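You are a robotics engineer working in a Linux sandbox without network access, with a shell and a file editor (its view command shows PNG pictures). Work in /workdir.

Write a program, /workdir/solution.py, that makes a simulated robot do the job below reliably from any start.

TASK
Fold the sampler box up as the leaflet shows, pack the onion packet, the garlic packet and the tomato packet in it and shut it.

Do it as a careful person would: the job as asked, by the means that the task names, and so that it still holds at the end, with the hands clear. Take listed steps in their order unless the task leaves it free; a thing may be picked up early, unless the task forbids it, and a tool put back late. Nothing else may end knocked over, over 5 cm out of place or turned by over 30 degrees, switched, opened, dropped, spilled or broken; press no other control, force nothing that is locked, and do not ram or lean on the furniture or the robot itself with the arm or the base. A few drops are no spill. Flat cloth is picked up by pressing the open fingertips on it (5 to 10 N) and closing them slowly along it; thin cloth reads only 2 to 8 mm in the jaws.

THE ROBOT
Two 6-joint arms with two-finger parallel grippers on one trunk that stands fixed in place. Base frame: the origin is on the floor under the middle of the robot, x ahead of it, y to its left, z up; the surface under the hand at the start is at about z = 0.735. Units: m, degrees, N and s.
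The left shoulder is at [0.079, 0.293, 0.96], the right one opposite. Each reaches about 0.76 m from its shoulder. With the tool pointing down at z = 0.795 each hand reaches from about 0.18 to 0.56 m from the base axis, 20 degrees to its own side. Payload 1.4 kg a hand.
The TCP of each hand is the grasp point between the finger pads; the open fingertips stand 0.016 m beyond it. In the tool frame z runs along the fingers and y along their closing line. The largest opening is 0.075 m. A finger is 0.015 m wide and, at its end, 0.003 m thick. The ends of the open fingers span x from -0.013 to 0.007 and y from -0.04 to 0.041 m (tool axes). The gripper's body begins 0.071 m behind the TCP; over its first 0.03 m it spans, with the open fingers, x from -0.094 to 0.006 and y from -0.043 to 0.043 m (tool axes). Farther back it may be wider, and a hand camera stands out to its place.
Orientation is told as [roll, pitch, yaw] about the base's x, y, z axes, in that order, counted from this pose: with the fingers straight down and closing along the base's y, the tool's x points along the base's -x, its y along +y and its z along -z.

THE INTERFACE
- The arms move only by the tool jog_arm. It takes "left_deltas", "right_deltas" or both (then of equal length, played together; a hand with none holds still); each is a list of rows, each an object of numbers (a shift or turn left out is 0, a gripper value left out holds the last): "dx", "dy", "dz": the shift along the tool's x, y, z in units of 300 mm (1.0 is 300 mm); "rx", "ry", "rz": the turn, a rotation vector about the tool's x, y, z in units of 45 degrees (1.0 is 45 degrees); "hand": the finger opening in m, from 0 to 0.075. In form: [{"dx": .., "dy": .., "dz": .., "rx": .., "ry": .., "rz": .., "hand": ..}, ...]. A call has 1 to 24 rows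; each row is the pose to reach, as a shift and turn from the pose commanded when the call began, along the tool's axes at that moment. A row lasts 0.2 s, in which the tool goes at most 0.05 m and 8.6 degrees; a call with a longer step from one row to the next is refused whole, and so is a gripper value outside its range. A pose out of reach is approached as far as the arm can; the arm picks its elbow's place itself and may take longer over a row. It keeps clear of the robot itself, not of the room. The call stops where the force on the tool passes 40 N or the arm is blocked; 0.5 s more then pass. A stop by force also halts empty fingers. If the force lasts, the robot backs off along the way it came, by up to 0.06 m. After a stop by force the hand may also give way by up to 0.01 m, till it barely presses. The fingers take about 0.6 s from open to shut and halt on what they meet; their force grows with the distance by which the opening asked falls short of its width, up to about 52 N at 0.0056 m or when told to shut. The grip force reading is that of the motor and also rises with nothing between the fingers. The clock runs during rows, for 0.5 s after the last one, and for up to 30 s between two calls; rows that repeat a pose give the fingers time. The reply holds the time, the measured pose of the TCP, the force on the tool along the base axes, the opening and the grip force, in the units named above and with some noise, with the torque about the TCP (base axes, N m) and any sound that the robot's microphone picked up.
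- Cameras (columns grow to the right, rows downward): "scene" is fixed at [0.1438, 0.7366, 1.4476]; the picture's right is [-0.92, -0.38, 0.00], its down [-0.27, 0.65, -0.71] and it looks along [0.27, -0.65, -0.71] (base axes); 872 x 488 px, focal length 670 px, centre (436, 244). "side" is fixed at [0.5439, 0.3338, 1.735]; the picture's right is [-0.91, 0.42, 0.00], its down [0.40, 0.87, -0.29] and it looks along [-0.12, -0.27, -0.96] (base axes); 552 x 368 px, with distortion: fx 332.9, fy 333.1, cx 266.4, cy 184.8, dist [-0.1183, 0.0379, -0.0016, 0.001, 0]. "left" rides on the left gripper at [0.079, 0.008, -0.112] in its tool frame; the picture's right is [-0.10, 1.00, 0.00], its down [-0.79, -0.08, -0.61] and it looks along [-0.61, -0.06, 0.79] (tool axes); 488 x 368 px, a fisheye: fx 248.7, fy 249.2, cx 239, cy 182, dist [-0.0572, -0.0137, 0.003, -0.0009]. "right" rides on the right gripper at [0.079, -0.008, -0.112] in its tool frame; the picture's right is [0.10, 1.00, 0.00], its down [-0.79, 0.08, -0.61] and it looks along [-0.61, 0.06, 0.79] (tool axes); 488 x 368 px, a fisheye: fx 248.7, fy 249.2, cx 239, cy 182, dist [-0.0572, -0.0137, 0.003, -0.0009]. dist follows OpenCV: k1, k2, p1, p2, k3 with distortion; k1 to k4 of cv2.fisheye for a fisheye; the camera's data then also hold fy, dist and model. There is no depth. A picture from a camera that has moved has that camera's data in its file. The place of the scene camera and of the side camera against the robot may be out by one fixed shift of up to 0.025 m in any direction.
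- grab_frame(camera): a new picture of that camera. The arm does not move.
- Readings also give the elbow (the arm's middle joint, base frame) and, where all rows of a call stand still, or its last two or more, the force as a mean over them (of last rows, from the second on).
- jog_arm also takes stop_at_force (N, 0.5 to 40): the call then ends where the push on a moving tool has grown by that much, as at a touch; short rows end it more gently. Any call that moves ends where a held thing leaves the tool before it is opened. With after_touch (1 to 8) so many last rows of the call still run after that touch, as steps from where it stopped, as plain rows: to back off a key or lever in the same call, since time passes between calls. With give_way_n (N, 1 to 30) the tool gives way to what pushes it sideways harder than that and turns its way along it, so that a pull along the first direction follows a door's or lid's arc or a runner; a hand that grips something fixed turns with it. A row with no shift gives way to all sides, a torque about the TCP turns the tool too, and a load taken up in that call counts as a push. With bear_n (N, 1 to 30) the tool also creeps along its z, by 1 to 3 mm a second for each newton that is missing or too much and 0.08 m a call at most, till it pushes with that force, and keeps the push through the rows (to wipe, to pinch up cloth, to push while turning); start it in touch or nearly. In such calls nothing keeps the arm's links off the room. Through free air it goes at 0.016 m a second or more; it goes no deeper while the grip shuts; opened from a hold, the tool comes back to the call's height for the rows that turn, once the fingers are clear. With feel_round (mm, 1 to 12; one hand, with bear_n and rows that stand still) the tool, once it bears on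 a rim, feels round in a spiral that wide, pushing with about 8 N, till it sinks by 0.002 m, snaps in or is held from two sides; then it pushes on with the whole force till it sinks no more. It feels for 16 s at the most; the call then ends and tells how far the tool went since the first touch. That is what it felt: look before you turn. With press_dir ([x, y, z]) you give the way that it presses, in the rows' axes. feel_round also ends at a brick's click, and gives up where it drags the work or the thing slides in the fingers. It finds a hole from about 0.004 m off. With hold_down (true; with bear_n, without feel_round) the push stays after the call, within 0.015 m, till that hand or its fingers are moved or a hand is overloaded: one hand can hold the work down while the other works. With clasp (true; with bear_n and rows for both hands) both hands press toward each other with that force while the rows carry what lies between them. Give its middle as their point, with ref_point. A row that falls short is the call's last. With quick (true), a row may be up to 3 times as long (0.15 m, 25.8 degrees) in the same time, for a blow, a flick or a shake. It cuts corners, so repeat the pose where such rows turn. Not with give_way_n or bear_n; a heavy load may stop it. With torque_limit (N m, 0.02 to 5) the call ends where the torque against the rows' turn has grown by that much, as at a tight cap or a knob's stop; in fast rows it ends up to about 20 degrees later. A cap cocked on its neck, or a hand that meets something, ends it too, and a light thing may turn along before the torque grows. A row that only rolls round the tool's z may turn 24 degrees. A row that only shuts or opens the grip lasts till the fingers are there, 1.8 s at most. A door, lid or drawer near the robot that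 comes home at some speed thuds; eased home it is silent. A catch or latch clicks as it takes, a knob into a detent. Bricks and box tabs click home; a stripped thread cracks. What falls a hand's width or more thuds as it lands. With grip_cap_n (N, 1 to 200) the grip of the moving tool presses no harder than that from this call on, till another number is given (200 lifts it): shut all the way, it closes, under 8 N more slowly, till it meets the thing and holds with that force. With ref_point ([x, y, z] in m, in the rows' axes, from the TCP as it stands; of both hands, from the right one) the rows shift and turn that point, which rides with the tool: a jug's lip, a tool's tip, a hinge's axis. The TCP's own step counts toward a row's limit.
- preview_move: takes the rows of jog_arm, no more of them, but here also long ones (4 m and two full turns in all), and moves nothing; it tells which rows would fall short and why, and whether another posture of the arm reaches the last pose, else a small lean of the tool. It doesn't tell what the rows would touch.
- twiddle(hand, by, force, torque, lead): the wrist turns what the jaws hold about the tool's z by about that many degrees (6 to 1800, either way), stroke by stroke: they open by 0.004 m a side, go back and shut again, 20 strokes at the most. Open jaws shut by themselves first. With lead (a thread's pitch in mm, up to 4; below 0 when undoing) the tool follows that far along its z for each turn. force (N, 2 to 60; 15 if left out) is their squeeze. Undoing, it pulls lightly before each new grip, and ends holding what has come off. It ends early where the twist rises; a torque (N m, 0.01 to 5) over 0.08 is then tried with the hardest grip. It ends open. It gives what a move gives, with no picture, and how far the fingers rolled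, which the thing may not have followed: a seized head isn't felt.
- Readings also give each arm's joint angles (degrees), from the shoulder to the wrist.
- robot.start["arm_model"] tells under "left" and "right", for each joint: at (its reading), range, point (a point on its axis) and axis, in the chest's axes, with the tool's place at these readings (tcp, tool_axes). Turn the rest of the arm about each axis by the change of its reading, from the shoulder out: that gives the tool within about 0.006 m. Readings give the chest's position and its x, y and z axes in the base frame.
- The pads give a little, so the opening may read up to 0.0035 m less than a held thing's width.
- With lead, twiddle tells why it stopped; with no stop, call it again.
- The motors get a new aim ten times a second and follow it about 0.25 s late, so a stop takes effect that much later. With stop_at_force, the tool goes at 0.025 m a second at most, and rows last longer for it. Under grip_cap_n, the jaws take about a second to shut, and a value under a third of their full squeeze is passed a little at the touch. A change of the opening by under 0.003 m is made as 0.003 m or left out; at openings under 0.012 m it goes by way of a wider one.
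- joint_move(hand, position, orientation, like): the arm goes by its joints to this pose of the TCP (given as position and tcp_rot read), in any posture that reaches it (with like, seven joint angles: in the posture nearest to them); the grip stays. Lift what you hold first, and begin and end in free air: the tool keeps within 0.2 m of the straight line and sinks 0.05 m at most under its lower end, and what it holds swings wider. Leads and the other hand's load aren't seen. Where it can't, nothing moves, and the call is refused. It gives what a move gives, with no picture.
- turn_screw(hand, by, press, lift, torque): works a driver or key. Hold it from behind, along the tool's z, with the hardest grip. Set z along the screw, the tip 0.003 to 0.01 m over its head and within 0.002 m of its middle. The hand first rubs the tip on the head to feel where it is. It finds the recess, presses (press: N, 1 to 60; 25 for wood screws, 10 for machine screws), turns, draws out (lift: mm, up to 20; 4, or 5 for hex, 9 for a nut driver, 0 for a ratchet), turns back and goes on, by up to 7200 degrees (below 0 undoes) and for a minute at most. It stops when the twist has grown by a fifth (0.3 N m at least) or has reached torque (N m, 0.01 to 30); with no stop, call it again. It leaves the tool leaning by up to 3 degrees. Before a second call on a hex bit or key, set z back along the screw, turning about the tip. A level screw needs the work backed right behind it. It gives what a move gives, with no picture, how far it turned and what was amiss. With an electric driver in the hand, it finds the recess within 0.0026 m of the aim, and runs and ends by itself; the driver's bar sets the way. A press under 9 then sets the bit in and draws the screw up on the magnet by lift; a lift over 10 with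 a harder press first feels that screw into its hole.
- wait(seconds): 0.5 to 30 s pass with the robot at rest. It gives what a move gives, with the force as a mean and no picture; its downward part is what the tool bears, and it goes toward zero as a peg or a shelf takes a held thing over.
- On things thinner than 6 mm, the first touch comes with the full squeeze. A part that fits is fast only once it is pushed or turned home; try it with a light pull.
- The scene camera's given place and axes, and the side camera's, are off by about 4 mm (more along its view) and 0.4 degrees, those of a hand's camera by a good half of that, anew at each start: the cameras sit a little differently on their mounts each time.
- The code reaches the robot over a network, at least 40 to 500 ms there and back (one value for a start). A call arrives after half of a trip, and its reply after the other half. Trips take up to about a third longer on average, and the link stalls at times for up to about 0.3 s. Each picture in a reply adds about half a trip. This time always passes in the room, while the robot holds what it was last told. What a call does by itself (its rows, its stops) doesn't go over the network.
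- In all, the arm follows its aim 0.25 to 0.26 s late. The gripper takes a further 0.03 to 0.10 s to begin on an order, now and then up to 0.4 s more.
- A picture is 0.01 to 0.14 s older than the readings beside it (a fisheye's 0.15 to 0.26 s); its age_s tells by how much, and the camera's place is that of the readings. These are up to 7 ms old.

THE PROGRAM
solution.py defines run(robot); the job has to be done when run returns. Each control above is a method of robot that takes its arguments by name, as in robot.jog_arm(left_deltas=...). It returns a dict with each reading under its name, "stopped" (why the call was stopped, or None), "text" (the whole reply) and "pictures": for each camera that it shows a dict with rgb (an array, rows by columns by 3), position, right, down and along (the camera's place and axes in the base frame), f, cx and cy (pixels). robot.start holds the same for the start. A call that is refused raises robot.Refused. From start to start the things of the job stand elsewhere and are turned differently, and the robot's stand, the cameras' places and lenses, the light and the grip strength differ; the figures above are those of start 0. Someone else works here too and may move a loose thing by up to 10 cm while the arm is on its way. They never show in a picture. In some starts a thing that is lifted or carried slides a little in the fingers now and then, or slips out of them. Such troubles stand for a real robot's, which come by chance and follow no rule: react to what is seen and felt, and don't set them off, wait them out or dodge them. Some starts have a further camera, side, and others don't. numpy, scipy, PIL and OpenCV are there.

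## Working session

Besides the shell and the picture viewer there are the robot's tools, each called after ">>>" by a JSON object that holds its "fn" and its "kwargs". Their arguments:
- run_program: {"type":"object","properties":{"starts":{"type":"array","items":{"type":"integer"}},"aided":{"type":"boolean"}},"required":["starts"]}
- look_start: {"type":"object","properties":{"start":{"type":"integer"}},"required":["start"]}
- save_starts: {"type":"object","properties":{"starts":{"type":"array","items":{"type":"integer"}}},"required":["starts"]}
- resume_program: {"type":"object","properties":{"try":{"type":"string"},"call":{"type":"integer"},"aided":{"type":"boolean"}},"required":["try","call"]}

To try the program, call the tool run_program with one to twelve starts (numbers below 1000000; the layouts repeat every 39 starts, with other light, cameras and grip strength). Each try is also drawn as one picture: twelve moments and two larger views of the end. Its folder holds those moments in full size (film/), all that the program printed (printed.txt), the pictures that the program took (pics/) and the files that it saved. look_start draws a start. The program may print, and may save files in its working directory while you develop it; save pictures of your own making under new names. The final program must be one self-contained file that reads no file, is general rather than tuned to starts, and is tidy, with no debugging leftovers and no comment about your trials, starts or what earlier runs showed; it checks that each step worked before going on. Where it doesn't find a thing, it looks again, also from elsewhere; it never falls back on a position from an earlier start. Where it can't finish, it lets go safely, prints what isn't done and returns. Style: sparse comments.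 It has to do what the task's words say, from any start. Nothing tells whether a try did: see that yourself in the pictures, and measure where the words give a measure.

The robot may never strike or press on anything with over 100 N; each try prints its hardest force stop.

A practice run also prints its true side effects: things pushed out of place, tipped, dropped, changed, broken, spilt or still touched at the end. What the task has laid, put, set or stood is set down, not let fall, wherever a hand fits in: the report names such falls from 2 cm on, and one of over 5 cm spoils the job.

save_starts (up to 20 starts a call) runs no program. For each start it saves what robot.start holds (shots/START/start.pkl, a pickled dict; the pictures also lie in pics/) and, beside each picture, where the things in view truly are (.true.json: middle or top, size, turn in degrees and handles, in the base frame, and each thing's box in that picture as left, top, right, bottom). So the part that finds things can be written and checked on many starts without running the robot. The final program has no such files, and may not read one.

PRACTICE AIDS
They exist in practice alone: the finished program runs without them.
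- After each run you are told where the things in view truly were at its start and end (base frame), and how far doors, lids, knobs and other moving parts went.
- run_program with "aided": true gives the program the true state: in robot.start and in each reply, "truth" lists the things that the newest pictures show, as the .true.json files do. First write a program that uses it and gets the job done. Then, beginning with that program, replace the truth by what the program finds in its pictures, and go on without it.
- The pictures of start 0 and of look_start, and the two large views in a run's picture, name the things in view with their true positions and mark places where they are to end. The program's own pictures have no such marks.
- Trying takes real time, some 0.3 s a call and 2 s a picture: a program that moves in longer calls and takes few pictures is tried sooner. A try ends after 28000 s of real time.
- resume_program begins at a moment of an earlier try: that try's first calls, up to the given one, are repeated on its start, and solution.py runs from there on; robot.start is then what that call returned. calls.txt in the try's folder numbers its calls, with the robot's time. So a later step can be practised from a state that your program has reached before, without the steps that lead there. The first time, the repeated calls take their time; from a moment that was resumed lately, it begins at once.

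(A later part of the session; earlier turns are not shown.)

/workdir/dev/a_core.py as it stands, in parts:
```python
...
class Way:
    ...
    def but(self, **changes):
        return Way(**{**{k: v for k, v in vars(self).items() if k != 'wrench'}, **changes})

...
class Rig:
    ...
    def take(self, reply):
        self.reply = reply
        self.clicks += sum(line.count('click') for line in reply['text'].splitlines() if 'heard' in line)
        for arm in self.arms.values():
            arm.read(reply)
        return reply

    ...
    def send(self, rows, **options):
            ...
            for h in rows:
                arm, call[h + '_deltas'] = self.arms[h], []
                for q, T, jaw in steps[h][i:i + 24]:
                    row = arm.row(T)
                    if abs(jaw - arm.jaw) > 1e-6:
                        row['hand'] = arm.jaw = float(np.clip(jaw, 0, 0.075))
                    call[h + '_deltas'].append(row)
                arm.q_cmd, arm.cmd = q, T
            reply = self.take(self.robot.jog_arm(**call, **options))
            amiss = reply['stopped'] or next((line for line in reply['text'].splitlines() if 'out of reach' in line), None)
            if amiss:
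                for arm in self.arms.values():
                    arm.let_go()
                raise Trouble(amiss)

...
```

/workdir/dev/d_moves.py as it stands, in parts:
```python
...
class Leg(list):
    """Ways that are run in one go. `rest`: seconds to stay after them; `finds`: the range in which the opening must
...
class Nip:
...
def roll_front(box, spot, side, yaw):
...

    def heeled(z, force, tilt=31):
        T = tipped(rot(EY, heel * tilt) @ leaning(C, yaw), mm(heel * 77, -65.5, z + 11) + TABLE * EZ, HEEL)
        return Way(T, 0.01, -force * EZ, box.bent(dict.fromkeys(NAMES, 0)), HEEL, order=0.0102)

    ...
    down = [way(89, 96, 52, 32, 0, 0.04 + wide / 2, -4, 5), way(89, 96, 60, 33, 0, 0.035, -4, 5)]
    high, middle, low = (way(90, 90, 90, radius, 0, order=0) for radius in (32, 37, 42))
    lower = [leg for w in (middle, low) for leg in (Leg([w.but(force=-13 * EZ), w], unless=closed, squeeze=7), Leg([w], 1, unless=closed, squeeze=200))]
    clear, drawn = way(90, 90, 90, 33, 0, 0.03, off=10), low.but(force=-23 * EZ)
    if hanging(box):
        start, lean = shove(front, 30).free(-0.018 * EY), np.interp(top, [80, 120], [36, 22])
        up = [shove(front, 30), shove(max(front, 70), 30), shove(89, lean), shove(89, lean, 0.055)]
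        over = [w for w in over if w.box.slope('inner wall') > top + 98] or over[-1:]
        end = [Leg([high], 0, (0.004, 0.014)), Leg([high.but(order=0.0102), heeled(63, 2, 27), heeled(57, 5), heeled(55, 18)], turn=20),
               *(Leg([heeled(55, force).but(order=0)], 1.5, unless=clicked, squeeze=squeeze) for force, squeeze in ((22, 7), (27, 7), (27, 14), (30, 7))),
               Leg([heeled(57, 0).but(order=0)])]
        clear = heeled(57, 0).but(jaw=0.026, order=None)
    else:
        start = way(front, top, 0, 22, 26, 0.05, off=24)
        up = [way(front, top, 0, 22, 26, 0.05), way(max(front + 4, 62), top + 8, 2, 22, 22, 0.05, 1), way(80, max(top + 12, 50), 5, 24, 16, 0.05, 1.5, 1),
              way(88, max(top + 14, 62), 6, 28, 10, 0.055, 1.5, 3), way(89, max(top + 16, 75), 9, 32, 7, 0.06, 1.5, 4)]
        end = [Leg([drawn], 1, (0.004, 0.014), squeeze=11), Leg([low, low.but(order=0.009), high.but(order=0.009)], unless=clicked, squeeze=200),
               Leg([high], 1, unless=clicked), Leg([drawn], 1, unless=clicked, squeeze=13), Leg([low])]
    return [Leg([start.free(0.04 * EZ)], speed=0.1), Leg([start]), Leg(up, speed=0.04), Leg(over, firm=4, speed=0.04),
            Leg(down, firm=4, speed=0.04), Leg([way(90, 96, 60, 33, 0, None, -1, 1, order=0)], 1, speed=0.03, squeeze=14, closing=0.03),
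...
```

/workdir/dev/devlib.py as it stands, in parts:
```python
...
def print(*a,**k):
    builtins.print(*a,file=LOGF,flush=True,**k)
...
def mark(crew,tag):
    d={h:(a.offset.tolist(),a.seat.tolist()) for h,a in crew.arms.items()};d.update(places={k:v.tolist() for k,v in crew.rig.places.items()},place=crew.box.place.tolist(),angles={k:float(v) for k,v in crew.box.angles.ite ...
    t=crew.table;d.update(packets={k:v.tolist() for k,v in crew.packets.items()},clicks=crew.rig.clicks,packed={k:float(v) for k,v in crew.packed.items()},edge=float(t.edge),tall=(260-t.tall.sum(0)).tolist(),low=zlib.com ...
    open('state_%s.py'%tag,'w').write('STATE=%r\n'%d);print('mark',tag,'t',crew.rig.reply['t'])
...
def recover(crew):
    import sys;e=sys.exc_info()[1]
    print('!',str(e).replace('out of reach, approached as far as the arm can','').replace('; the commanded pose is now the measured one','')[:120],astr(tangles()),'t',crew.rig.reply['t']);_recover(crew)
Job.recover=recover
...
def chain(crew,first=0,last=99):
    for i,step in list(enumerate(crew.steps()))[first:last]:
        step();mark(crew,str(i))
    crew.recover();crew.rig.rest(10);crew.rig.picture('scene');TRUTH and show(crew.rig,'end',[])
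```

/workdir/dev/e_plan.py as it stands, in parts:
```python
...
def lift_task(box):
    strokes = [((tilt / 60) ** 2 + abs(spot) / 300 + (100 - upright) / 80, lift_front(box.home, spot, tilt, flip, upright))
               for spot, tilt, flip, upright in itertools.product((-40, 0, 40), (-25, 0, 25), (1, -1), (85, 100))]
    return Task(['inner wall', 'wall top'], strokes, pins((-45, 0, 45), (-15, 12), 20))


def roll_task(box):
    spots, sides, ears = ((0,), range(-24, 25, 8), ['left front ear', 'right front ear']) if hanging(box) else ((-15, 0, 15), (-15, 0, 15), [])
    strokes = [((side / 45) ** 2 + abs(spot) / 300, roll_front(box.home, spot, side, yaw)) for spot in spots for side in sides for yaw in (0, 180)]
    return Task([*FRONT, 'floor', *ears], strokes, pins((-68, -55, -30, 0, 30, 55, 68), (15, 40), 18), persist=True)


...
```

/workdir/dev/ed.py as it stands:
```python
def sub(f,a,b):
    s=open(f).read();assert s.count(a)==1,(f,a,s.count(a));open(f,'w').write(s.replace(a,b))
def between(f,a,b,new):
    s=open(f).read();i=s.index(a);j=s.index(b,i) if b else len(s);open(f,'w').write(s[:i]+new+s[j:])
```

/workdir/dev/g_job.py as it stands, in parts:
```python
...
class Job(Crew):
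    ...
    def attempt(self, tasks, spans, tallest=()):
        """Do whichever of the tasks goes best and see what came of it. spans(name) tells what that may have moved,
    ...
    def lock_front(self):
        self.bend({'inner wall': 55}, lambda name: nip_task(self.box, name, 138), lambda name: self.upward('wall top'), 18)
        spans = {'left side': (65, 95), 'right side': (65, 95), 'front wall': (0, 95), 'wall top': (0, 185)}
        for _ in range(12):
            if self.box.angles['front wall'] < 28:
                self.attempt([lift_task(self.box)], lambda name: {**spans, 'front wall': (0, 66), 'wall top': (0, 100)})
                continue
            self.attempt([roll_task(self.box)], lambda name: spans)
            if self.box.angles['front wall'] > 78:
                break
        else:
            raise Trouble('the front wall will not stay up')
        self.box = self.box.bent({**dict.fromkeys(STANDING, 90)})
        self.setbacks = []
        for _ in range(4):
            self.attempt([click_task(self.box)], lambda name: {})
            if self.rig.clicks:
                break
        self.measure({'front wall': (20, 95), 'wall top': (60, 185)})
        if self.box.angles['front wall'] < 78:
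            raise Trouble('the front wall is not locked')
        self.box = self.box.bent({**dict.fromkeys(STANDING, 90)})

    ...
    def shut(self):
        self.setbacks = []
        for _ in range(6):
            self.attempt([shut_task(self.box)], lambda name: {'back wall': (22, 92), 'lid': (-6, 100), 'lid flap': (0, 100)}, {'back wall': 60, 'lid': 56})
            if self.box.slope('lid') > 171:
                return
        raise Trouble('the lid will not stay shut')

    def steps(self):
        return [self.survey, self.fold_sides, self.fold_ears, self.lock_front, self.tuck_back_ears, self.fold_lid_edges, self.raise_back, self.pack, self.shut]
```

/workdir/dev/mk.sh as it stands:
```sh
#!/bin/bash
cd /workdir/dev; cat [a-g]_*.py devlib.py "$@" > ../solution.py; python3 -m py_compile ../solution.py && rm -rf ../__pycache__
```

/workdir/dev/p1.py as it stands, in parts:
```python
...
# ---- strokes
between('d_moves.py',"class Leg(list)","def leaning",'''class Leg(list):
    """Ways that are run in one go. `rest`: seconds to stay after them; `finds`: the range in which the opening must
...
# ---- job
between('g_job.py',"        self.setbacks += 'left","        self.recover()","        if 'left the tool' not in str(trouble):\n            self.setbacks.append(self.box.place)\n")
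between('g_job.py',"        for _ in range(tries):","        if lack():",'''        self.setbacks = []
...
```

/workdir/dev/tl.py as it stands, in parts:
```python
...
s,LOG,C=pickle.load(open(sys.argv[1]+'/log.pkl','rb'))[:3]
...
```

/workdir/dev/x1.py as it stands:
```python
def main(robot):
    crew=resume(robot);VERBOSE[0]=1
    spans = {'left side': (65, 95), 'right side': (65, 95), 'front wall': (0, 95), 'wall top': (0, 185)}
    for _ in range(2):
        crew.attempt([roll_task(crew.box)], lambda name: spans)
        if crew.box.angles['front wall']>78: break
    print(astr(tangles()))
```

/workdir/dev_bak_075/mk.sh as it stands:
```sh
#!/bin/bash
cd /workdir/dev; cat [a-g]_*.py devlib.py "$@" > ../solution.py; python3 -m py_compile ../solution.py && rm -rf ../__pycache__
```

>>> {"fn": "resume_program", "kwargs": {"try": "075_start22", "call": 600, "aided": true}}

```text
start 22: the program ran to its end; ended at 1038 s after 82 calls; force stops 0; side effects: none; picture: runs/085_start22/film.png
truly, at the start (base frame, m): sampler box middle [0.524, 0.219, 0.736], turned -37.0 degrees; onion packet middle [0.43, -0.214, 0.751], turned 82.0 degrees; sampler box inside top [0.525, 0.221, 0.738], turned -37.0 degrees; garlic packet middle [0.438, -0.126, 0.751], turned 85.0 degrees; tomato packet middle [0.446, -0.039, 0.751], turned 88.0 degrees; sampler box left front ear middle [0.371, 0.215, 0.736], turned to -0.0 degrees (shut 90.0, open 0.0); sampler box left side middle [0.428, 0.291, 0.736], turned to 0.0 degrees (shut 90.0, open 0.0); sampler box wall top middle [0.453, 0.123, 0.736], turned to -0.0 degrees (shut 90.0, open 0.0); sampler box front wall middle [0.469, 0.145, 0.736], turned to -0.0 degrees (shut 90.0, open 0.0); sampler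 box inner wall middle [0.437, 0.102, 0.736], turned to 0.0 degrees (shut 90.0, open 0.0); sampler box left back ear middle [0.483, 0.365, 0.736], turned to 0.0 degrees (shut 90.0, open 0.0); sampler box back wall middle [0.58, 0.294, 0.736], turned to -0.0 degrees (shut 90.0, open 0.0); sampler box right front ear middle [0.564, 0.072, 0.736], turned to -0.0 degrees (shut 90.0, open 0.0); sampler box right side middle [0.621, 0.148, 0.736], turned to 0.0 degrees (shut 90.0, open 0.0); sampler box left lid wing middle [0.545, 0.432, 0.736], turned to 0.0 degrees (shut 90.0, open 0.0); sampler box lid middle [0.632, 0.364, 0.736], turned to -0.0 degrees (shut 90.0, open 0.0)
truly, at the end (base frame, m): sampler box middle [0.478, 0.168, 0.737], turned -111.0 degrees; onion packet middle [0.43, -0.214, 0.751], turned 82.0 degrees; sampler box inside top [0.479, 0.167, 0.738], turned -111.0 degrees; garlic packet middle [0.438, -0.126, 0.751], turned 85.0 degrees; tomato packet middle [0.446, -0.039, 0.751], turned 88.0 degrees; sampler box wall top middle [0.416, 0.191, 0.784], turned to 79.4 degrees (shut 90.0, open 0.0); sampler box inner wall middle [0.419, 0.19, 0.762], turned to 99.5 degrees (shut 90.0, open 0.0); sampler box front wall middle [0.413, 0.192, 0.76], turned to 89.5 degrees (shut 90.0, open 0.0); sampler box right side middle [0.444, 0.077, 0.76], turned to 88.9 degrees (shut 90.0, open 0.0); sampler box left side middle [0.511, 0.259, 0.76], turned to 88.9 degrees (shut 90.0, open 0.0); sampler box right back ear middle [0.523, 0.074, 0.76], turned to 67.9 degrees (shut 90.0, open 0.0); sampler box left back ear middle [0.574, 0.209, 0.76], turned to 68.0 degrees (shut 90.0, open 0.0); sampler box back wall middle [0.564, 0.136, 0.737], turned to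 0.1 degrees (shut 90.0, open 0.0); packet tray middle [0.438, -0.126, 0.74], turned -5.0 degrees; sampler box lid middle [0.646, 0.105, 0.737], turned to -0.1 degrees (shut 90.0, open 0.0); sampler box right lid wing middle [0.611, 0.001, 0.737], turned to 0.2 degrees (shut 90.0, open 0.0)
truly, parts that move: sampler box left front ear turns from 90 (shut) to 0 (open) degrees: -0 at the start, -0 to 93.7 on the way, 89.6 at the end; sampler box left side turns from 90 (shut) to 0 (open) degrees: 0 at the start, 0 to 88.9 on the way, 88.9 at the end; sampler box wall top turns from 90 (shut) to 0 (open) degrees: -0 at the start, -0 to 81 on the way, 79.4 at the end; sampler box front wall turns from 90 (shut) to 0 (open) degrees: -0 at the start, -0 to 90.6 on the way, 89.5 at the end; sampler box inner wall turns from 90 (shut) to 0 (open) degrees: 0 at the start, 0 to 121.8 on the way, 99.5 at the end; sampler box left back ear turns from 90 (shut) to 0 (open) degrees: 0 at the start, 0 to 68.1 on the way, 68 at the end; sampler box back wall turns from 90 (shut) to 0 (open) degrees: -0 at the start, -0 to 0.3 on the way, 0.1 at the end; sampler box right front ear turns from 90 (shut) to 0 (open) degrees: -0 at the start, -0 to 93.7 on the way, 89.6 at the end
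```

```bash
cd /workdir/dev; cat ../runs/085_start22/log.txt
```

```text
mark r t 904.8
> inner wall left z 28,48,-83 x 96,-14,24 hold 55,40,6 err 22,2,0 t 913.8 cpu 0.6
   jaw 74.9/75.0 g0 e 3,0,3 F -1,0,4 x 0 lag 7 
   jaw 55.6/55.0 g2 e -5,4,0 F -1,2,-2 x 0 lag 35 LF94 RF94 F90 T29 I67
   jaw 44.3/45.0 g0 e -4,2,0 F -1,-2,10 x 2 lag 43 RS84 LF89 RF89 F88 I99
   jaw 35.8/35.0 g2 e -5,5,2 F -1,4,12 x 2 lag 60 LS85 RS85 LF89 RF89 F89 T38 I104
   jaw 10.6/23.3 g8 e -2,-7,-1 F -1,-6,3 x 0 lag 8 LS88 RS88 LF90 RF90 F90 T54 I122
   jaw 8.3/10.0 g38 e -4,0,1 F -2,6,0 x 0 lag 6 LS88 RS88 LF90 RF90 F91 T58 I122
   jaw 8.3/10.0 g38 e -4,0,1 F -1,5,0 x 0 lag 6 LS88 RS88 LF90 RF90 F91 T58 I121
   jaw 8.3/10.0 g38 e -4,0,1 F -1,4,-1 x 0 lag 6 LS88 RS88 LF90 RF90 F91 T58 I121
   jaw 9.7/10.0 g2 e -4,1,6 F 4,-5,24 x 0 lag 41 LS88 RS88 LF90 RF90 F90 T68 I110
   jaw 8.8/10.0 g29 e -4,1,5 F 3,-4,27 x 0 lag 50 LS88 RS88 LF90 RF90 F90 T70 I110
   jaw 8.8/10.0 g29 e -3,-2,1 F 2,-2,30 x 0 lag 57 LS88 RS88 LF90 RF90 F90 T71 I110
   jaw 8.8/10.0 g29 e -3,-2,1 F 2,-2,30 x 0 lag 57 LS88 RS88 LF90 RF90 F90 T71 I109
   jaw 8.8/10.0 g29 e -4,-2,1 F 4,-5,33 x 0 lag 65 LS88 RS88 LF90 RF90 F90 T71 I109
   jaw 8.8/10.0 g29 e -4,2,4 F 1,1,1 x 0 lag 16 LS88 RS88 LF90 RF90 F90 T71 I109
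   jaw 25.7/26.0 g0 e -3,1,-1 F 1,-1,-3 x 0 lag 14 LS88? T40
  = LS85/82 RS82/82 F48/51 T45/40 | off: LF68/81 RF69/81 I60/71 | 474,168,-110 err 19,5,0 tilt 0 cpu 6.8
> inner wall left z 28,48,-83 x 96,-14,24 hold 55,40,6 err 21,2,0 t 985.4 cpu 0.6
   jaw 74.5/75.0 g0 e 0,0,0 F -2,0,2 x 0 lag 8 
   jaw 55.6/55.0 g2 e -6,3,-1 F -1,2,-4 x 0 lag 36 LF94 RF94 F90 T35 I66
   jaw 44.3/45.0 g0 e -5,5,3 F -1,-2,8 x 0 lag 40 LF89 RF89 F88 T32 I93
   jaw 34.4/35.0 g2 e -5,-1,-3 F 0,3,8 x 1 lag 56 LS86 RS86 LF89 RF89 F89 T48 I106 LEFT
   jaw 8.8/23.3 g17 e -3,-9,-5 F 0,-5,2 x 0 lag 5 LS88 RS88 LF90 RF90 F90 T60 I120
   jaw 8.5/10.0 g27 e -5,-1,-3 F -1,7,-1 x 0 lag 8 LS88 RS88 LF90 RF90 F90 T60 I120
   jaw 8.3/10.0 g57 e -5,-1,-3 F -1,6,-2 x 0 lag 8 LS88 RS88 LF90 RF90 F90 T60 I120
   jaw 8.3/10.0 g57 e -5,-1,-3 F -1,6,-2 x 0 lag 8 LS88 RS88 LF90 RF90 F90 T60 I120
   jaw 9.5/10.0 g3 e -4,0,4 F 2,-3,20 x 0 lag 42 LS89 RS89 LF90 RF90 F90 T80 I100 heard: click, click
   jaw 8.6/10.0 g57 e -4,0,4 F 2,-2,-1 x 0 lag 18 LS89 RS89 LF90 RF90 F90 T81 I100
   jaw 25.6/26.0 g0 e -1,-2,-1 F 1,0,-2 x 0 lag 16 LS89? RS89 LF90 RF90 F90 T79 I100
! None LS89? RS89 LB68 RB68 LF90 RF90 F90 T79 I100 t 1021.1
  = LS95/89 RS83/89 F90/90 T99/79 | off: LF68/90 RF69/90 I90/100 | 478,168,-111 err 19,7,0 tilt 0 cpu 6.2
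LS89 RS89 LB68 RB68 LF90 RF90 F90 T79 I100
```

```bash
cd /workdir/dev; python3 - <<'E'
from ed import *
between('d_moves.py',"        end = [Leg([high], 0, (0.004, 0.014)), Leg([high.but(order=0.0102)","        clear = heeled(57, 0)",
"""        end = [Leg([high], 0, (0.004, 0.014)), Leg([high.but(order=0.009), heeled(63, 2, 0.009, 27), heeled(57, 3, 0.009)], turn=20),
               *(Leg([heeled(57, 3, 0)] * 5 + [heeled(57, 3, order)] * 4 + [heeled(55, force, order)], 1, unless=clicked, speed=0.03)
                 for order, force in ((0.0097, 22), (0.0092, 27), (0.0095, 27))), Leg([heeled(57, 0, 0.0095)])]
""")
sub('d_moves.py',"clear = heeled(57, 0).but(jaw=0.026, order=None)","clear = heeled(57, 0, None).but(jaw=0.026)")
sub('d_moves.py',"def heeled(z, force, tilt=31):","def heeled(z, force, order, tilt=31):")
sub('d_moves.py',"HEEL, order=0.0102)","HEEL, order=order)")
E
./mk.sh x1.py st.py
```

```text
(no output)
```

>>> {"fn": "resume_program", "kwargs": {"try": "075_start22", "call": 600, "aided": true}}

```text
start 22: the program ran to its end; ended at 977 s after 38 calls; force stops 0; side effects: none; picture: runs/086_start22/film.png
truly, at the start (base frame, m): sampler box middle [0.524, 0.219, 0.736], turned -37.0 degrees; onion packet middle [0.43, -0.214, 0.751], turned 82.0 degrees; sampler box inside top [0.525, 0.221, 0.738], turned -37.0 degrees; garlic packet middle [0.438, -0.126, 0.751], turned 85.0 degrees; tomato packet middle [0.446, -0.039, 0.751], turned 88.0 degrees; sampler box left front ear middle [0.371, 0.215, 0.736], turned to -0.0 degrees (shut 90.0, open 0.0); sampler box left side middle [0.428, 0.291, 0.736], turned to 0.0 degrees (shut 90.0, open 0.0); sampler box wall top middle [0.453, 0.123, 0.736], turned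 to -0.0 degrees (shut 90.0, open 0.0); sampler box front wall middle [0.469, 0.145, 0.736], turned to -0.0 degrees (shut 90.0, open 0.0); sampler box inner wall middle [0.437, 0.102, 0.736], turned to 0.0 degrees (shut 90.0, open 0.0); sampler box left back ear middle [0.483, 0.365, 0.736], turned to 0.0 degrees (shut 90.0, open 0.0); sampler box back wall middle [0.58, 0.294, 0.736], turned to -0.0 degrees (shut 90.0, open 0.0); sampler box right front ear middle [0.564, 0.072, 0.736], turned to -0.0 degrees (shut 90.0, open 0.0); sampler box right side middle [0.621, 0.148, 0.736], turned to 0.0 degrees (shut 90.0, open 0.0); sampler box left lid wing middle [0.545, 0.432, 0.736], turned to 0.0 degrees (shut 90.0, open 0.0); sampler box lid middle [0.632, 0.364, 0.736], turned to -0.0 degrees (shut 90.0, open 0.0)
truly, at the end (base frame, m): sampler box middle [0.474, 0.169, 0.736], turned -110.0 degrees; onion packet middle [0.43, -0.214, 0.751], turned 82.0 degrees; sampler box inside top [0.476, 0.168, 0.738], turned -110.0 degrees; garlic packet middle [0.438, -0.126, 0.751], turned 85.0 degrees; tomato packet middle [0.446, -0.039, 0.751], turned 88.0 degrees; sampler box wall top middle [0.412, 0.192, 0.784], turned to 79.5 degrees (shut 90.0, open 0.0); sampler box inner wall middle [0.416, 0.191, 0.762], turned to 99.5 degrees (shut 90.0, open 0.0); sampler box front wall middle [0.409, 0.193, 0.76], turned to 89.5 degrees (shut 90.0, open 0.0); sampler box right side middle [0.441, 0.078, 0.76], turned to 88.8 degrees (shut 90.0, open 0.0); sampler box left side middle [0.508, 0.26, 0.76], turned to 88.8 degrees (shut 90.0, open 0.0); sampler box right back ear middle [0.52, 0.075, 0.76], turned to 67.9 degrees (shut 90.0, open 0.0); sampler box left back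 ear middle [0.57, 0.211, 0.76], turned to 68.0 degrees (shut 90.0, open 0.0); sampler box back wall middle [0.561, 0.137, 0.737], turned to 0.1 degrees (shut 90.0, open 0.0); packet tray middle [0.438, -0.126, 0.74], turned -5.0 degrees; sampler box lid middle [0.643, 0.107, 0.737], turned to -0.1 degrees (shut 90.0, open 0.0); sampler box right lid wing middle [0.608, 0.003, 0.737], turned to 0.2 degrees (shut 90.0, open 0.0)
truly, parts that move: sampler box left front ear turns from 90 (shut) to 0 (open) degrees: -0 at the start, -0 to 92.9 on the way, 89.6 at the end; sampler box left side turns from 90 (shut) to 0 (open) degrees: 0 at the start, 0 to 88.8 on the way, 88.8 at the end; sampler box wall top turns from 90 (shut) to 0 (open) degrees: -0 at the start, -0 to 80.1 on the way, 79.5 at the end; sampler box front wall turns from 90 (shut) to 0 (open) degrees: -0 at the start, -0 to 90.6 on the way, 89.5 at the end; sampler box inner wall turns from 90 (shut) to 0 (open) degrees: 0 at the start, 0 to 121.6 on the way, 99.5 at the end; sampler box left back ear turns from 90 (shut) to 0 (open) degrees: 0 at the start, 0 to 68.1 on the way, 68 at the end; sampler box back wall turns from 90 (shut) to 0 (open) degrees: -0 at the start, -0 to 0.5 on the way, 0.1 at the end; sampler box right front ear turns from 90 (shut) to 0 (open) degrees: -0 at the start, -0 to 92.9 on the way, 89.6 at the end
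```

>>> {"fn": "resume_program", "kwargs": {"try": "075_start7", "call": 443, "aided": true}}

```text
start 7: the program ran to its end; ended at 795 s after 59 calls; force stops 0; side effects: none; picture: runs/087_start7/film.png
truly, at the start (base frame, m): sampler box middle [0.417, 0.075, 0.736], turned -94.0 degrees; onion packet middle [0.438, -0.274, 0.751], turned 18.0 degrees; sampler box inside top [0.419, 0.075, 0.738], turned -94.0 degrees; garlic packet middle [0.52, -0.243, 0.751], turned 21.0 degrees; tomato packet middle [0.602, -0.212, 0.751], turned 24.0 degrees; sampler box front wall middle [0.325, 0.082, 0.736], turned to -0.0 degrees (shut 90.0, open 0.0); sampler box wall top middle [0.298, 0.084, 0.736], turned to -0.0 degrees (shut 90.0, open 0.0); sampler box inner wall middle [0.271, 0.086, 0.736], turned to 0.0 degrees (shut 90.0, open 0.0); sampler box right front ear middle [0.314, -0.038, 0.736], turned to -0.0 degrees (shut 90.0, open 0.0); sampler box right side middle [0.408, -0.045, 0.736], turned to 0.0 degrees (shut 90.0, open 0.0); sampler box left front ear middle [0.331, 0.202, 0.736], turned to -0.0 degrees (shut 90.0, open 0.0); sampler box left side middle [0.426, 0.195, 0.736], turned to 0.0 degrees (shut 90.0, open 0.0); packet tray middle [0.52, -0.243, 0.74], turned -69.0 degrees; sampler box back wall middle [0.51, 0.068, 0.736], turned to -0.0 degrees (shut 90.0, open 0.0); sampler box right back ear middle [0.5, -0.051, 0.736], turned to 0.0 degrees (shut 90.0, open 0.0); sampler box left back ear middle [0.518, 0.188, 0.736], turned to 0.0 degrees (shut 90.0, open 0.0)
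truly, at the end (base frame, m): sampler box middle [0.375, 0.133, 0.736], turned -145.0 degrees; onion packet middle [0.438, -0.274, 0.751], turned 18.0 degrees; sampler box inside top [0.376, 0.131, 0.738], turned -145.0 degrees; garlic packet middle [0.52, -0.243, 0.751], turned 21.0 degrees; tomato packet middle [0.602, -0.212, 0.751], turned 24.0 degrees; sampler box wall top middle [0.337, 0.186, 0.784], turned to 81.1 degrees (shut 90.0, open 0.0); sampler box inner wall middle [0.339, 0.183, 0.761], turned to 97.9 degrees (shut 90.0, open 0.0); sampler box front wall middle [0.335, 0.189, 0.76], turned to 89.5 degrees (shut 90.0, open 0.0); sampler box right front ear middle [0.282, 0.147, 0.761], turned to 89.6 degrees (shut 90.0, open 0.0); sampler box left front ear middle [0.392, 0.226, 0.761], turned to 89.6 degrees (shut 90.0, open 0.0); sampler box right side middle [0.296, 0.076, 0.76], turned to 88.9 degrees (shut 90.0, open 0.0); sampler box left side middle [0.454, 0.189, 0.76], turned to 88.9 degrees (shut 90.0, open 0.0); sampler box right back ear middle [0.36, 0.029, 0.76], turned to 68.6 degrees (shut 90.0, open 0.0); sampler box left back ear middle [0.478, 0.113, 0.76], turned to 68.8 degrees (shut 90.0, open 0.0); sampler box back wall middle [0.429, 0.057, 0.737], turned to 0.1 degrees (shut 90.0, open 0.0); sampler box right lid wing middle [0.392, -0.08, 0.737], turned to 0.1 degrees (shut 90.0, open 0.0)
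truly, parts that move: sampler box front wall turns from 90 (shut) to 0 (open) degrees: -0 at the start, -0 to 92.4 on the way, 89.5 at the end; sampler box wall top turns from 90 (shut) to 0 (open) degrees: -0 at the start, -0 to 81.1 on the way, 81.1 at the end; sampler box inner wall turns from 90 (shut) to 0 (open) degrees: 0 at the start, 0 to 110.2 on the way, 97.9 at the end; sampler box right front ear turns from 90 (shut) to 0 (open) degrees: -0 at the start, -0 to 102.9 on the way, 89.6 at the end; sampler box right side turns from 90 (shut) to 0 (open) degrees: 0 at the start, 0 to 88.9 on the way, 88.9 at the end; sampler box left front ear turns from 90 (shut) to 0 (open) degrees: -0 at the start, -0 to 101.7 on the way, 89.6 at the end; sampler box left side turns from 90 (shut) to 0 (open) degrees: 0 at the start, 0 to 88.9 on the way, 88.9 at the end; sampler box back wall turns from 90 (shut) to 0 (open) degrees: -0 at the start, -0.4 to 0.2 on the way, 0.1 at the end
```

```bash
cd /workdir/dev; cat ../runs/086_start22/log.txt ../runs/087_start7/log.txt
```

```text
mark r t 904.8
> inner wall left z 14,50,-86 x 99,-7,12 hold 55,40,6 err 22,2,0 t 914.2 cpu 0.6
   jaw 74.9/75.0 g0 e 3,-1,3 F -2,0,2 x 0 lag 7 
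   jaw 55.6/55.0 g2 e -6,5,2 F 0,2,-1 x 0 lag 36 LF93 RF93 F90 T29 I67
   jaw 44.3/45.0 g1 e -5,1,0 F -1,0,7 x 2 lag 41 RS83 LF89 RF89 F88 I98
   jaw 34.7/35.0 g2 e -5,1,-1 F 0,3,11 x 3 lag 59 LS86 RS86 LF89 RF89 F89 T43 I106
   jaw 8.8/23.3 g12 e -3,-9,-4 F -1,-3,0 x 0 lag 5 LS88 RS88 LF90 RF90 F91 T58 I121
   jaw 8.5/10.0 g37 e -4,-1,-1 F -2,7,-2 x 0 lag 8 LS88 RS88 LF90 RF90 F91 T58 I121
   jaw 8.5/10.0 g37 e -4,-1,-1 F -1,7,-2 x 0 lag 8 LS88 RS88 LF90 RF90 F91 T58 I121
   jaw 8.5/10.0 g37 e -4,-1,-1 F -1,7,-2 x 0 lag 8 LS88 RS88 LF90 RF90 F91 T58 I121
   jaw 8.8/10.0 g8 e -4,0,5 F 7,-7,6 x 0 lag 7 LS88 RS88 LF90 RF90 F90 T60 I119
   jaw 9.5/10.0 g7 e -6,0,6 F 0,-3,26 x 0 lag 52 LS88 RS88 LF90 RF90 F90 T70 I109
   jaw 9.7/10.0 g5 e -4,-2,0 F -1,-3,30 x 0 lag 60 LS89 RS89 LF90 RF90 F90 T80 I99 heard: click, click
   jaw 9.7/10.0 g4 e -5,1,4 F -1,2,-1 x 0 lag 13 LS89 RS89 LF90 RF90 F90 T80 I99
   jaw 25.7/26.0 g0 e -3,-2,-3 F 0,-2,-4 x 0 lag 16 LS89? RS89 LF90 RF90 F90 T80 I99
  = LS94/89 RS83/89 F91/90 T101/80 | off: LF68/90 RF69/90 I87/100 | 474,169,-110 err 18,7,-1 tilt 0 cpu 6.2
LS89 RS89 LB68 RB68 LF90 RF90 F90 T80 I100
mark r t 703.7
> left side left z -7,0,-100 x 0,-100,0 hold None err 11,-6,-1 t 714.5 cpu 0.3
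  =  | off: LS86/80 LF69/80 RF68/79 T39/47 I54/38 | 375,131,-144 err 11,-7,-1 tilt 0 cpu 0.5
  slid 9 380,125,-144 -> 386,124,-145
> inner wall left z 14,50,-86 x 99,-7,12 hold 0,40,2 err 9,-7,0 t 743.8 cpu 0.5
   jaw 74.6/75.0 g0 e 0,2,2 F -2,-1,2 x 0 lag 6 
   jaw 54.7/55.0 g2 e -5,5,3 F 0,-3,5 x 0 lag 15 LF102 RF103 F92 T37 I33
   jaw 45.6/45.0 g1 e -4,-6,-9 F -1,3,1 x -1 lag 12 LS87 RS87 LF89 RF89 F88 T69 I82
   jaw 35.4/35.0 g2 e -4,-8,-5 F 0,4,0 x -5 lag 25 LS88 RS88 LF90 RF90 F89 T77 I92
   jaw 16.0/23.3 g10 e -3,-4,-2 F 2,-5,2 x 0 lag 5 LS88 RS88 LF90 RF90 F89 T75 I95
   jaw 8.6/10.0 g28 e -5,0,1 F -3,4,-2 x 0 lag 4 LS88 RS88 LF90 RF90 F90 T70 I110
   jaw 8.6/10.0 g29 e -5,0,0 F -3,4,-2 x 0 lag 4 LS88 RS88 LF90 RF90 F90 T70 I110
   jaw 8.6/10.0 g29 e -5,0,0 F -3,4,-2 x 0 lag 4 LS88 RS88 LF90 RF90 F90 T70 I110
   jaw 9.6/10.0 g7 e -3,1,7 F 8,-4,9 x 0 lag 9 LS89 RS89 LF90 RF90 F90 T81 I99 heard: click, click
   jaw 9.4/10.0 g6 e -3,1,7 F 7,-5,6 x 0 lag 6 LS89 RS89 LF90 RF90 F90 T81 I99
   jaw 26.2/26.0 g0 e -3,1,0 F 1,-1,-2 x 0 lag 10 LS89 RS89 LF90 RF90 F89 T81 I98
  = LS95/89 RS86/89 F89/90 T93/81 | off: LF69/90 RF68/90 I87/98 | 375,133,-145 err 12,-5,-1 tilt 0 cpu 6.0
LS89 RS89 LB69 RB69 LF90 RF90 F90 T81 I98
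```

```bash
cd /workdir/dev; python3 - <<'E'
from ed import *
sub('g_job.py',"""        for _ in range(12):
            if self.box.angles['front wall'] < 28:
                self.attempt([lift_task(self.box)], lambda name: {**spans, 'front wall': (0, 66), 'wall top': (0, 100)})
                continue
            self.attempt([roll_task(self.box)], lambda name: spans)
            if self.box.angles['front wall'] > 78:
                break
        else:
""","""        for _ in range(12):
            if self.box.angles['front wall'] > 78:
                break
            if self.box.angles['front wall'] < 28:
                self.attempt([lift_task(self.box)], lambda name: {**spans, 'front wall': (0, 66), 'wall top': (0, 100)})
            else:
                self.attempt([roll_task(self.box)], lambda name: spans)
        else:
""")
sub('g_job.py',"""self.raise_back, self.pack, self.shut]
""","""self.raise_back, self.pack, self.shut]

    def carry_out(self, step):
        \"\"\"Do a step, and once more if it goes wrong. Gives what is amiss then, or None.\"\"\"
        for _ in range(2):
            try:
                return step()
            except Exception as trouble:
                amiss = trouble
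                self.recover()
        return amiss


def run(robot):
    job = Job(robot)
    steps = job.steps()
    for n, step in enumerate(steps):
        amiss = job.carry_out(step)
        if amiss:
            print('Stopped: %s. Not done: %s.' % (amiss, ', '.join(left.__name__.replace('_', ' ') for left in steps[n:])))
            return
    job.recover()
    print('The box is folded, packed and shut.')
""")
sub('a_core.py',"""            reply = self.take(self.robot.jog_arm(**call, **options))
            amiss = reply['stopped'] or next((line for line in reply['text'].splitlines() if 'out of reach' in line), None)
""","""            try:
                reply = self.take(self.robot.jog_arm(**call, **options))
                amiss = reply['stopped'] or next((line for line in reply['text'].splitlines() if 'out of reach' in line), None)
            except self.robot.Refused as refusal:
                amiss = str(refusal)
""")
sub('devlib.py',"""        step();mark(crew,str(i))
""","""        amiss=crew.carry_out(step)
        if amiss: raise amiss
        mark(crew,str(i))
""")
sub('devlib.py',"    import sys;e=sys.exc_info()[1]\n","    import sys,traceback;e=sys.exc_info()[1]\n    if e is not None and not isinstance(e,Trouble): print('BUG',traceback.format_exc()[-700:])\n")
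E
./mk.sh m0.py; cat sm.py; cat dry.py | head -60
```

```text
import sys,re,glob
for d in sorted(glob.glob('/workdir/runs/%s_start*'%sys.argv[1]),key=lambda d:int(d.split('start')[1])):
    if len(sys.argv)>2 and d.split('start')[1] not in sys.argv[2:]: continue
    L=open(d+'/log.txt').read().splitlines();o=[];n=0
    for l in L:
        if l.startswith('>'): n+=1
        elif l.startswith('mark'): o.append('[%s:%d@%.0f]'%(l.split()[1],n,float(l.split()[3])));n=0
        elif l.startswith('!') and 'left the tool' not in l and not l.startswith('! None'): o.append(re.sub(r' (LS|RS)\d.* t ',' t',l).replace('stopped in row','row').replace('the ','')[:95])
        elif l.startswith('  share') and float(l.split()[1])<.6: o.append('sh'+l.split()[1])
        elif l.startswith('  ='):
            for k,a,b in re.findall(r'([A-Z]+)(-?\d+)/(-?\d+)',l.split('| off')[0]):
                if abs(int(a)-int(b))>9 and not (k=='T' and int(b)>74) and not(k=='P' and int(b)>80): o.append('%s%s/%s'%(k,a,b))
        elif l.startswith('  seen') and 'true' in l and len(l.split('true ')[1].split(',')[0])<4 and abs(int(l.split('true ')[1].split(',')[1]))<50 and abs(int(l.split('true ')[1].split(',')[0]))<90: o.append('in '+l.split('true ')[1])
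        elif l.startswith('end'): o.append('END '+' '.join(w for w in l.split() if re.match(r'(F|B|L|P|I)\d',w)))
        elif 'Error' in l or 'Trouble:' in l: o.append(l[-110:])
    print(d.split('start')[1],'L%d'%(int(d.split('start')[1])%39),*o)
from lays import *
I=lambda v:','.join(str(int(round(x))) for x in v)
SH=lambda n:''.join(w[0] for w in n.split()).upper()
_init=Task.__init__
def _i2(s,touch,*a,**k): _init(s,touch,*a,**k);s.touch=touch
Task.__init__=_i2
class Fake:
    def __init__(s,i): s.start=start(i%39)
class Dry(Job):
    def recover(s): print('!',sys.exc_info()[1],end=' ')
    def holds_packet(s,h): return False
    done=False
    def measure(s,spans):
        if s.done: s.box=s.box.bent({'back wall':88,'lid':92})
    def seek(s,n): return s.packets[n]
    def take(s,n,t): return None
    def mind_packets(s): pass
    def travel(s,**k): pass
    def perform(s,task):
        o=task.options(s,s.box.place,4)
        if not o: print('X',SH(task.name),end=' ');raise Trouble('none')
        c,hand,i,hold=o[0];n=task.name;a=s.box.angles;legs=task.strokes[i];slide=task.touch in (['left side','right side'],['floor','front wall','back wall','lid'])
        if slide: print('~' if len(task.touch)==2 else 'drag',end='');return hand
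        c>.85 and print('%s%s%.1f'%(SH(n),hand[0],c),end=' ')
        top=max(w.box.angles.get(n,0) for l in legs for w in l)
        if 'ear' in n: ch={n:.62*(top-12)}
        elif n in('left side','right side') or 'wing' in n: ch={n:25 if a[n]<4 else 52 if a[n]<40 else 72 if a[n]<60 else 88}
        elif n=='lid flap': ch={n:30 if a[n]<4 else 60}
        elif task.touch==['inner wall','wall top','front wall']: 
            if max(w.box.angles['front wall'] for l in legs for w in l)>80: s.rig.clicks=1;ch={'front wall':89}
            else: ch={'wall top':20 if a['wall top']<4 else 62}
        elif task.touch==FRONT+['floor']: ch={'front wall':89}
        elif task.touch==['inner wall','wall top']: ch={'front wall':40,'wall top':35}
        elif 'wing' in task.touch[-1]: ch={}
        elif n=='lid': ch={'back wall':43}
        elif n=='xx': pass
        else: ch={}
        if task.touch==['left lid wing','right lid wing']: ch={'back wall':25}
        s.box=s.box.bent(ch);s.done=task.touch==['lid','lid flap','back wall'];return hand
    def slide(s,t):
        r=Job.slide(s,t)
        if r: print('(%s)'%I(s.box.place*[100,100,1]),end=' ')
        return r
if __name__=='__main__':
  D=layouts()
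  for k in map(int,sys.argv[1:]):
    j=Dry(Fake(k));j.rig.rest=lambda s:0;j.box,j.packets,j.table=D[k];box=j.box;t0=time.time()
    print('#',k,I(box.place*[100,100,1]),'edge %.2f:'%j.table.edge,end=' ')
    try:
        for f in j.steps()[1:]: f()
    except Trouble as e: print('FAIL',e,end=' ')
    print('%.0fs'%(time.time()-t0),flush=True)
```

>>> {"fn": "run_program", "kwargs": {"starts": [39,28,3,37,22,27,9,7,21,23,18,10], "aided": true}}

```text
start 39: the program ran to its end; ended at 3685 s after 2341 calls; force stops 1, the hardest at 40 N; side effects: sb tray was pushed out of place; picture: runs/088_start39/film.png
truly, at the start (base frame, m): sampler box middle [0.281, 0.179, 0.736], turned -93.0 degrees; onion packet middle [0.278, -0.117, 0.751], turned 18.0 degrees; sampler box inside top [0.283, 0.179, 0.738], turned -93.0 degrees; garlic packet middle [0.36, -0.085, 0.751], turned 21.0 degrees; tomato packet middle [0.442, -0.053, 0.751], turned 24.0 degrees; packet tray middle [0.36, -0.085, 0.74], turned -69.0 degrees; sampler box back wall middle [0.374, 0.174, 0.736], turned to -0.0 degrees (shut 90.0, open 0.0); sampler box left side middle [0.288, 0.299, 0.736], turned to 0.0 degrees (shut 90.0, open 0.0); sampler box left back ear middle [0.38, 0.293, 0.736], turned to 0.0 degrees (shut 90.0, open 0.0); sampler box front wall middle [0.188, 0.184, 0.736], turned to -0.0 degrees (shut 90.0, open 0.0); sampler box lid middle [0.461, 0.169, 0.736], turned to -0.0 degrees (shut 90.0, open 0.0); sampler box left lid wing middle [0.47, 0.278, 0.736], turned to 0.0 degrees (shut 90.0, open 0.0); sampler box left front ear middle [0.193, 0.304, 0.736], turned to -0.0 degrees (shut 90.0, open 0.0); sampler box wall top middle [0.161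, 0.186, 0.736], turned to -0.0 degrees (shut 90.0, open 0.0); sampler box right back ear middle [0.366, 0.054, 0.736], turned to 0.0 degrees (shut 90.0, open 0.0); sampler box right side middle [0.274, 0.059, 0.736], turned to 0.0 degrees (shut 90.0, open 0.0)
truly, at the end (base frame, m): sampler box middle [0.483, -0.174, 0.736], turned -18.0 degrees; onion packet middle [0.436, -0.141, 0.748], turned -8.0 degrees; sampler box inside top [0.483, -0.173, 0.738], turned -18.0 degrees; tomato packet middle [0.493, -0.158, 0.748], turned -9.0 degrees; packet tray middle [0.345, -0.272, 0.74], turned -109.0 degrees; sampler box wall top middle [0.462, -0.237, 0.784], turned to 86.1 degrees (shut 90.0, open 0.0); sampler box front wall middle [0.461, -0.24, 0.76], turned to 89.4 degrees (shut 90.0, open 0.0); sampler box inner wall middle [0.463, -0.233, 0.761], turned to 93.0 degrees (shut 90.0, open 0.0); sampler box lid flap middle [0.498, -0.127, 0.902], turned to 63.9 degrees (shut 90.0, open 0.0); sampler box left side middle [0.391, -0.144, 0.76], turned to 88.9 degrees (shut 90.0, open 0.0); sampler box left lid wing middle [0.412, -0.081, 0.835], turned to 74.5 degrees (shut 90.0, open 0.0); sampler box lid middle [0.509, -0.095, 0.836], turned to 51.2 degrees (shut 90.0, open 0.0); sampler box left back ear middle [0.436, -0.09, 0.76], turned to 89.8 degrees (shut 90.0, open 0.0); sampler box right side middle [0.575, -0.204, 0.76], turned to 89.1 degrees (shut 90.0, open 0.0); sampler box back wall middle [0.509, -0.095, 0.755], turned to 52.1 degrees (shut 90.0, open 0.0)
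truly, parts that move: sampler box back wall turns from 90 (shut) to 0 (open) degrees: -0 at the start, -3.1 to 90.6 on the way, 52.1 at the end; sampler box left side turns from 90 (shut) to 0 (open) degrees: 0 at the start, 0 to 135.3 on the way, 88.9 at the end; sampler box left back ear turns from 90 (shut) to 0 (open) degrees: 0 at the start, -1.3 to 165.5 on the way, 89.8 at the end; sampler box front wall turns from 90 (shut) to 0 (open) degrees: -0 at the start, -2 to 92.9 on the way, 89.4 at the end; sampler box lid turns from 90 (shut) to 0 (open) degrees: -0 at the start, -0.8 to 87.4 on the way, 51.2 at the end; sampler box left lid wing turns from 90 (shut) to 0 (open) degrees: 0 at the start, 0 to 148.5 on the way, 74.5 at the end; sampler box left front ear turns from 90 (shut) to 0 (open) degrees: -0 at the start, -1.2 to 121.7 on the way, 89.6 at the end; sampler box wall top turns from 90 (shut) to 0 (open) degrees: -0 at the start, -0.4 to 116.4 on the way, 86.1 at the end

start 28: the program ran to its end; ended at 1728 s after 1050 calls; force stops 0; side effects: none; picture: runs/088_start28/film.png
truly, at the start (base frame, m): sampler box middle [0.464, 0.077, 0.736], turned -81.0 degrees; onion packet middle [0.678, -0.231, 0.751], turned -116.0 degrees; sampler box inside top [0.465, 0.078, 0.738], turned -81.0 degrees; garlic packet middle [0.644, -0.312, 0.751], turned -113.0 degrees; tomato packet middle [0.61, -0.393, 0.751], turned -110.0 degrees; sampler box inner wall middle [0.319, 0.054, 0.736], turned to -0.0 degrees (shut 90.0, open 0.0); sampler box wall top middle [0.345, 0.058, 0.736], turned to -0.0 degrees (shut 90.0, open 0.0); sampler box front wall middle [0.372, 0.062, 0.736], turned to -0.0 degrees (shut 90.0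, open 0.0); sampler box right front ear middle [0.389, -0.056, 0.736], turned to -0.0 degrees (shut 90.0, open 0.0); sampler box left front ear middle [0.35, 0.18, 0.736], turned to -0.0 degrees (shut 90.0, open 0.0); sampler box right side middle [0.483, -0.041, 0.736], turned to 0.0 degrees (shut 90.0, open 0.0); sampler box left side middle [0.444, 0.196, 0.736], turned to 0.0 degrees (shut 90.0, open 0.0); sampler box back wall middle [0.555, 0.093, 0.736], turned to -0.0 degrees (shut 90.0, open 0.0); sampler box right back ear middle [0.574, -0.026, 0.736], turned to 0.0 degrees (shut 90.0, open 0.0); sampler box left back ear middle [0.535, 0.211, 0.736], turned to 0.0 degrees (shut 90.0, open 0.0); sampler box lid middle [0.641, 0.107, 0.736], turned to -0.0 degrees (shut 90.0, open 0.0)
truly, at the end (base frame, m): sampler box middle [0.422, 0.063, 0.736], turned -3.0 degrees; sampler box inside top [0.422, 0.065, 0.738], turned -3.0 degrees; sampler box back wall middle [0.425, 0.133, 0.76], turned to 87.5 degrees (shut 90.0, open 0.0); sampler box left lid wing middle [0.332, 0.072, 0.763], turned to 97.9 degrees (shut 90.0, open 0.0); sampler box left side middle [0.326, 0.068, 0.76], turned to 90.5 degrees (shut 90.0, open 0.0); sampler box lid middle [0.422, 0.07, 0.78], turned to 95.4 degrees (shut 90.0, open 0.0); sampler box wall top middle [0.419, -0.003, 0.784], turned to 87.6 degrees (shut 90.0, open 0.0); sampler box lid flap middle [0.419, 0.006, 0.758], turned to 84.2 degrees (shut 90.0, open 0.0); sampler box right side middle [0.518, 0.059, 0.76], turned to 89.7 degrees (shut 90.0, open 0.0); sampler box inner wall middle [0.419, 0.001, 0.761], turned to 91.5 degrees (shut 90.0, open 0.0); sampler box front wall middle [0.418, -0.006, 0.76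], turned to 89.4 degrees (shut 90.0, open 0.0); packet tray middle [0.644, -0.312, 0.74], turned 157.0 degrees
truly, parts that move: sampler box inner wall turns from 90 (shut) to 0 (open) degrees: -0 at the start, -22.5 to 109.6 on the way, 91.5 at the end; sampler box wall top turns from 90 (shut) to 0 (open) degrees: -0 at the start, -0.4 to 95.5 on the way, 87.6 at the end; sampler box front wall turns from 90 (shut) to 0 (open) degrees: -0 at the start, -1.7 to 94.9 on the way, 89.4 at the end; sampler box right front ear turns from 90 (shut) to 0 (open) degrees: -0 at the start, -4.2 to 124 on the way, 89.6 at the end; sampler box left front ear turns from 90 (shut) to 0 (open) degrees: -0 at the start, -3.3 to 124.7 on the way, 89.6 at the end; sampler box right side turns from 90 (shut) to 0 (open) degrees: 0 at the start, 0 to 137.5 on the way, 89.7 at the end; sampler box left side turns from 90 (shut) to 0 (open) degrees: 0 at the start, 0 to 136.9 on the way, 90.5 at the end; sampler box back wall turns from 90 (shut) to 0 (open) degrees: -0 at the start, -1.8 to 90.7 on the way, 87.5 at the end

start 3: the program ran to its end; ended at 1802 s after 1297 calls; force stops 0; side effects: none; picture: runs/088_start3/film.png
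truly, at the start (base frame, m): sampler box middle [0.476, -0.072, 0.736], turned -36.0 degrees; onion packet middle [0.53, -0.349, 0.751], turned 15.0 degrees; sampler box inside top [0.477, -0.07, 0.738], turned -36.0 degrees; garlic packet middle [0.613, -0.322, 0.751], turned 18.0 degrees; tomato packet middle [0.697, -0.295, 0.751], turned 21.0 degrees; sampler box inner wall middle [0.39, -0.19, 0.736], turned to 0.0 degrees (shut 90.0, open 0.0); sampler box left side middle [0.378, -0.001, 0.736], turned to 0.0 degrees (shut 90.0, open 0.0); sampler box left front ear middle [0.323, -0.078, 0.736], turned to -0.0 degrees (shut 90.0, open 0.0); sampler box wall top middle [0.405, -0.168, 0.736], turned to -0.0 degrees (shut 90.0, open 0.0); sampler box left back ear middle [0.433, 0.073, 0.736], turned to 0.0 degrees (shut 90.0, open 0.0); sampler box front wall middle [0.421, -0.147, 0.736], turned to -0.0 degrees (shut 90.0, open 0.0); sampler box right front ear middle [0.517, -0.219, 0.736], turned to -0.0 degrees (shut 90.0, open 0.0); packet tray middle [0.613, -0.322, 0.74], turned -72.0 degrees; sampler box left lid wing middle [0.495, 0.141, 0.736], turned to 0.0 degrees (shut 90.0, open 0.0); sampler box back wall middle [0.53, 0.003, 0.736], turned to -0.0 degrees (shut 90.0, open 0.0); sampler box right side middle [0.573, -0.142, 0.736], turned to 0.0 degrees (shut 90.0, open 0.0)
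truly, at the end (base frame, m): sampler box wall top middle [0.4, 0.091, 0.784], turned to 87.5 degrees (shut 90.0, open 0.0); sampler box front wall middle [0.399, 0.094, 0.76], turned to 89.4 degrees (shut 90.0, open 0.0); sampler box inner wall middle [0.401, 0.087, 0.761], turned to 91.6 degrees (shut 90.0, open 0.0); sampler box lid middle [0.424, 0.022, 0.781], turned to 95.1 degrees (shut 90.0, open 0.0); sampler box right side middle [0.33, -0.003, 0.76], turned to 89.7 degrees (shut 90.0, open 0.0); sampler box right lid wing middle [0.338, -0.006, 0.763], turned to 96.0 degrees (shut 90.0, open 0.0); sampler box back wall middle [0.444, -0.038, 0.76], turned to 87.5 degrees (shut 90.0, open 0.0); packet tray middle [0.613, -0.322, 0.74], turned -72.0 degrees; sampler box left side middle [0.512, 0.059, 0.76], turned to 90.8 degrees (shut 90.0, open 0.0)
truly, parts that move: sampler box inner wall turns from 90 (shut) to 0 (open) degrees: 0 at the start, -13.6 to 109.9 on the way, 91.6 at the end; sampler box left side turns from 90 (shut) to 0 (open) degrees: 0 at the start, 0 to 145.2 on the way, 90.8 at the end; sampler box left front ear turns from 90 (shut) to 0 (open) degrees: -0 at the start, -19.5 to 124 on the way, 89.6 at the end; sampler box wall top turns from 90 (shut) to 0 (open) degrees: -0 at the start, -0.3 to 97.6 on the way, 87.5 at the end; sampler box left back ear turns from 90 (shut) to 0 (open) degrees: 0 at the start, -19.8 to 157.2 on the way, 89.5 at the end; sampler box front wall turns from 90 (shut) to 0 (open) degrees: -0 at the start, -1.1 to 89.9 on the way, 89.4 at the end; sampler box right front ear turns from 90 (shut) to 0 (open) degrees: -0 at the start, -6.2 to 123.5 on the way, 89.6 at the end; sampler box left lid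 wing turns from 90 (shut) to 0 (open) degrees: 0 at the start, 0 to 171 on the way, 98 at the end

start 37: the program ran to its end; ended at 1922 s after 1322 calls; force stops 1, the hardest at 40 N; side effects: none; picture: runs/088_start37/film.png
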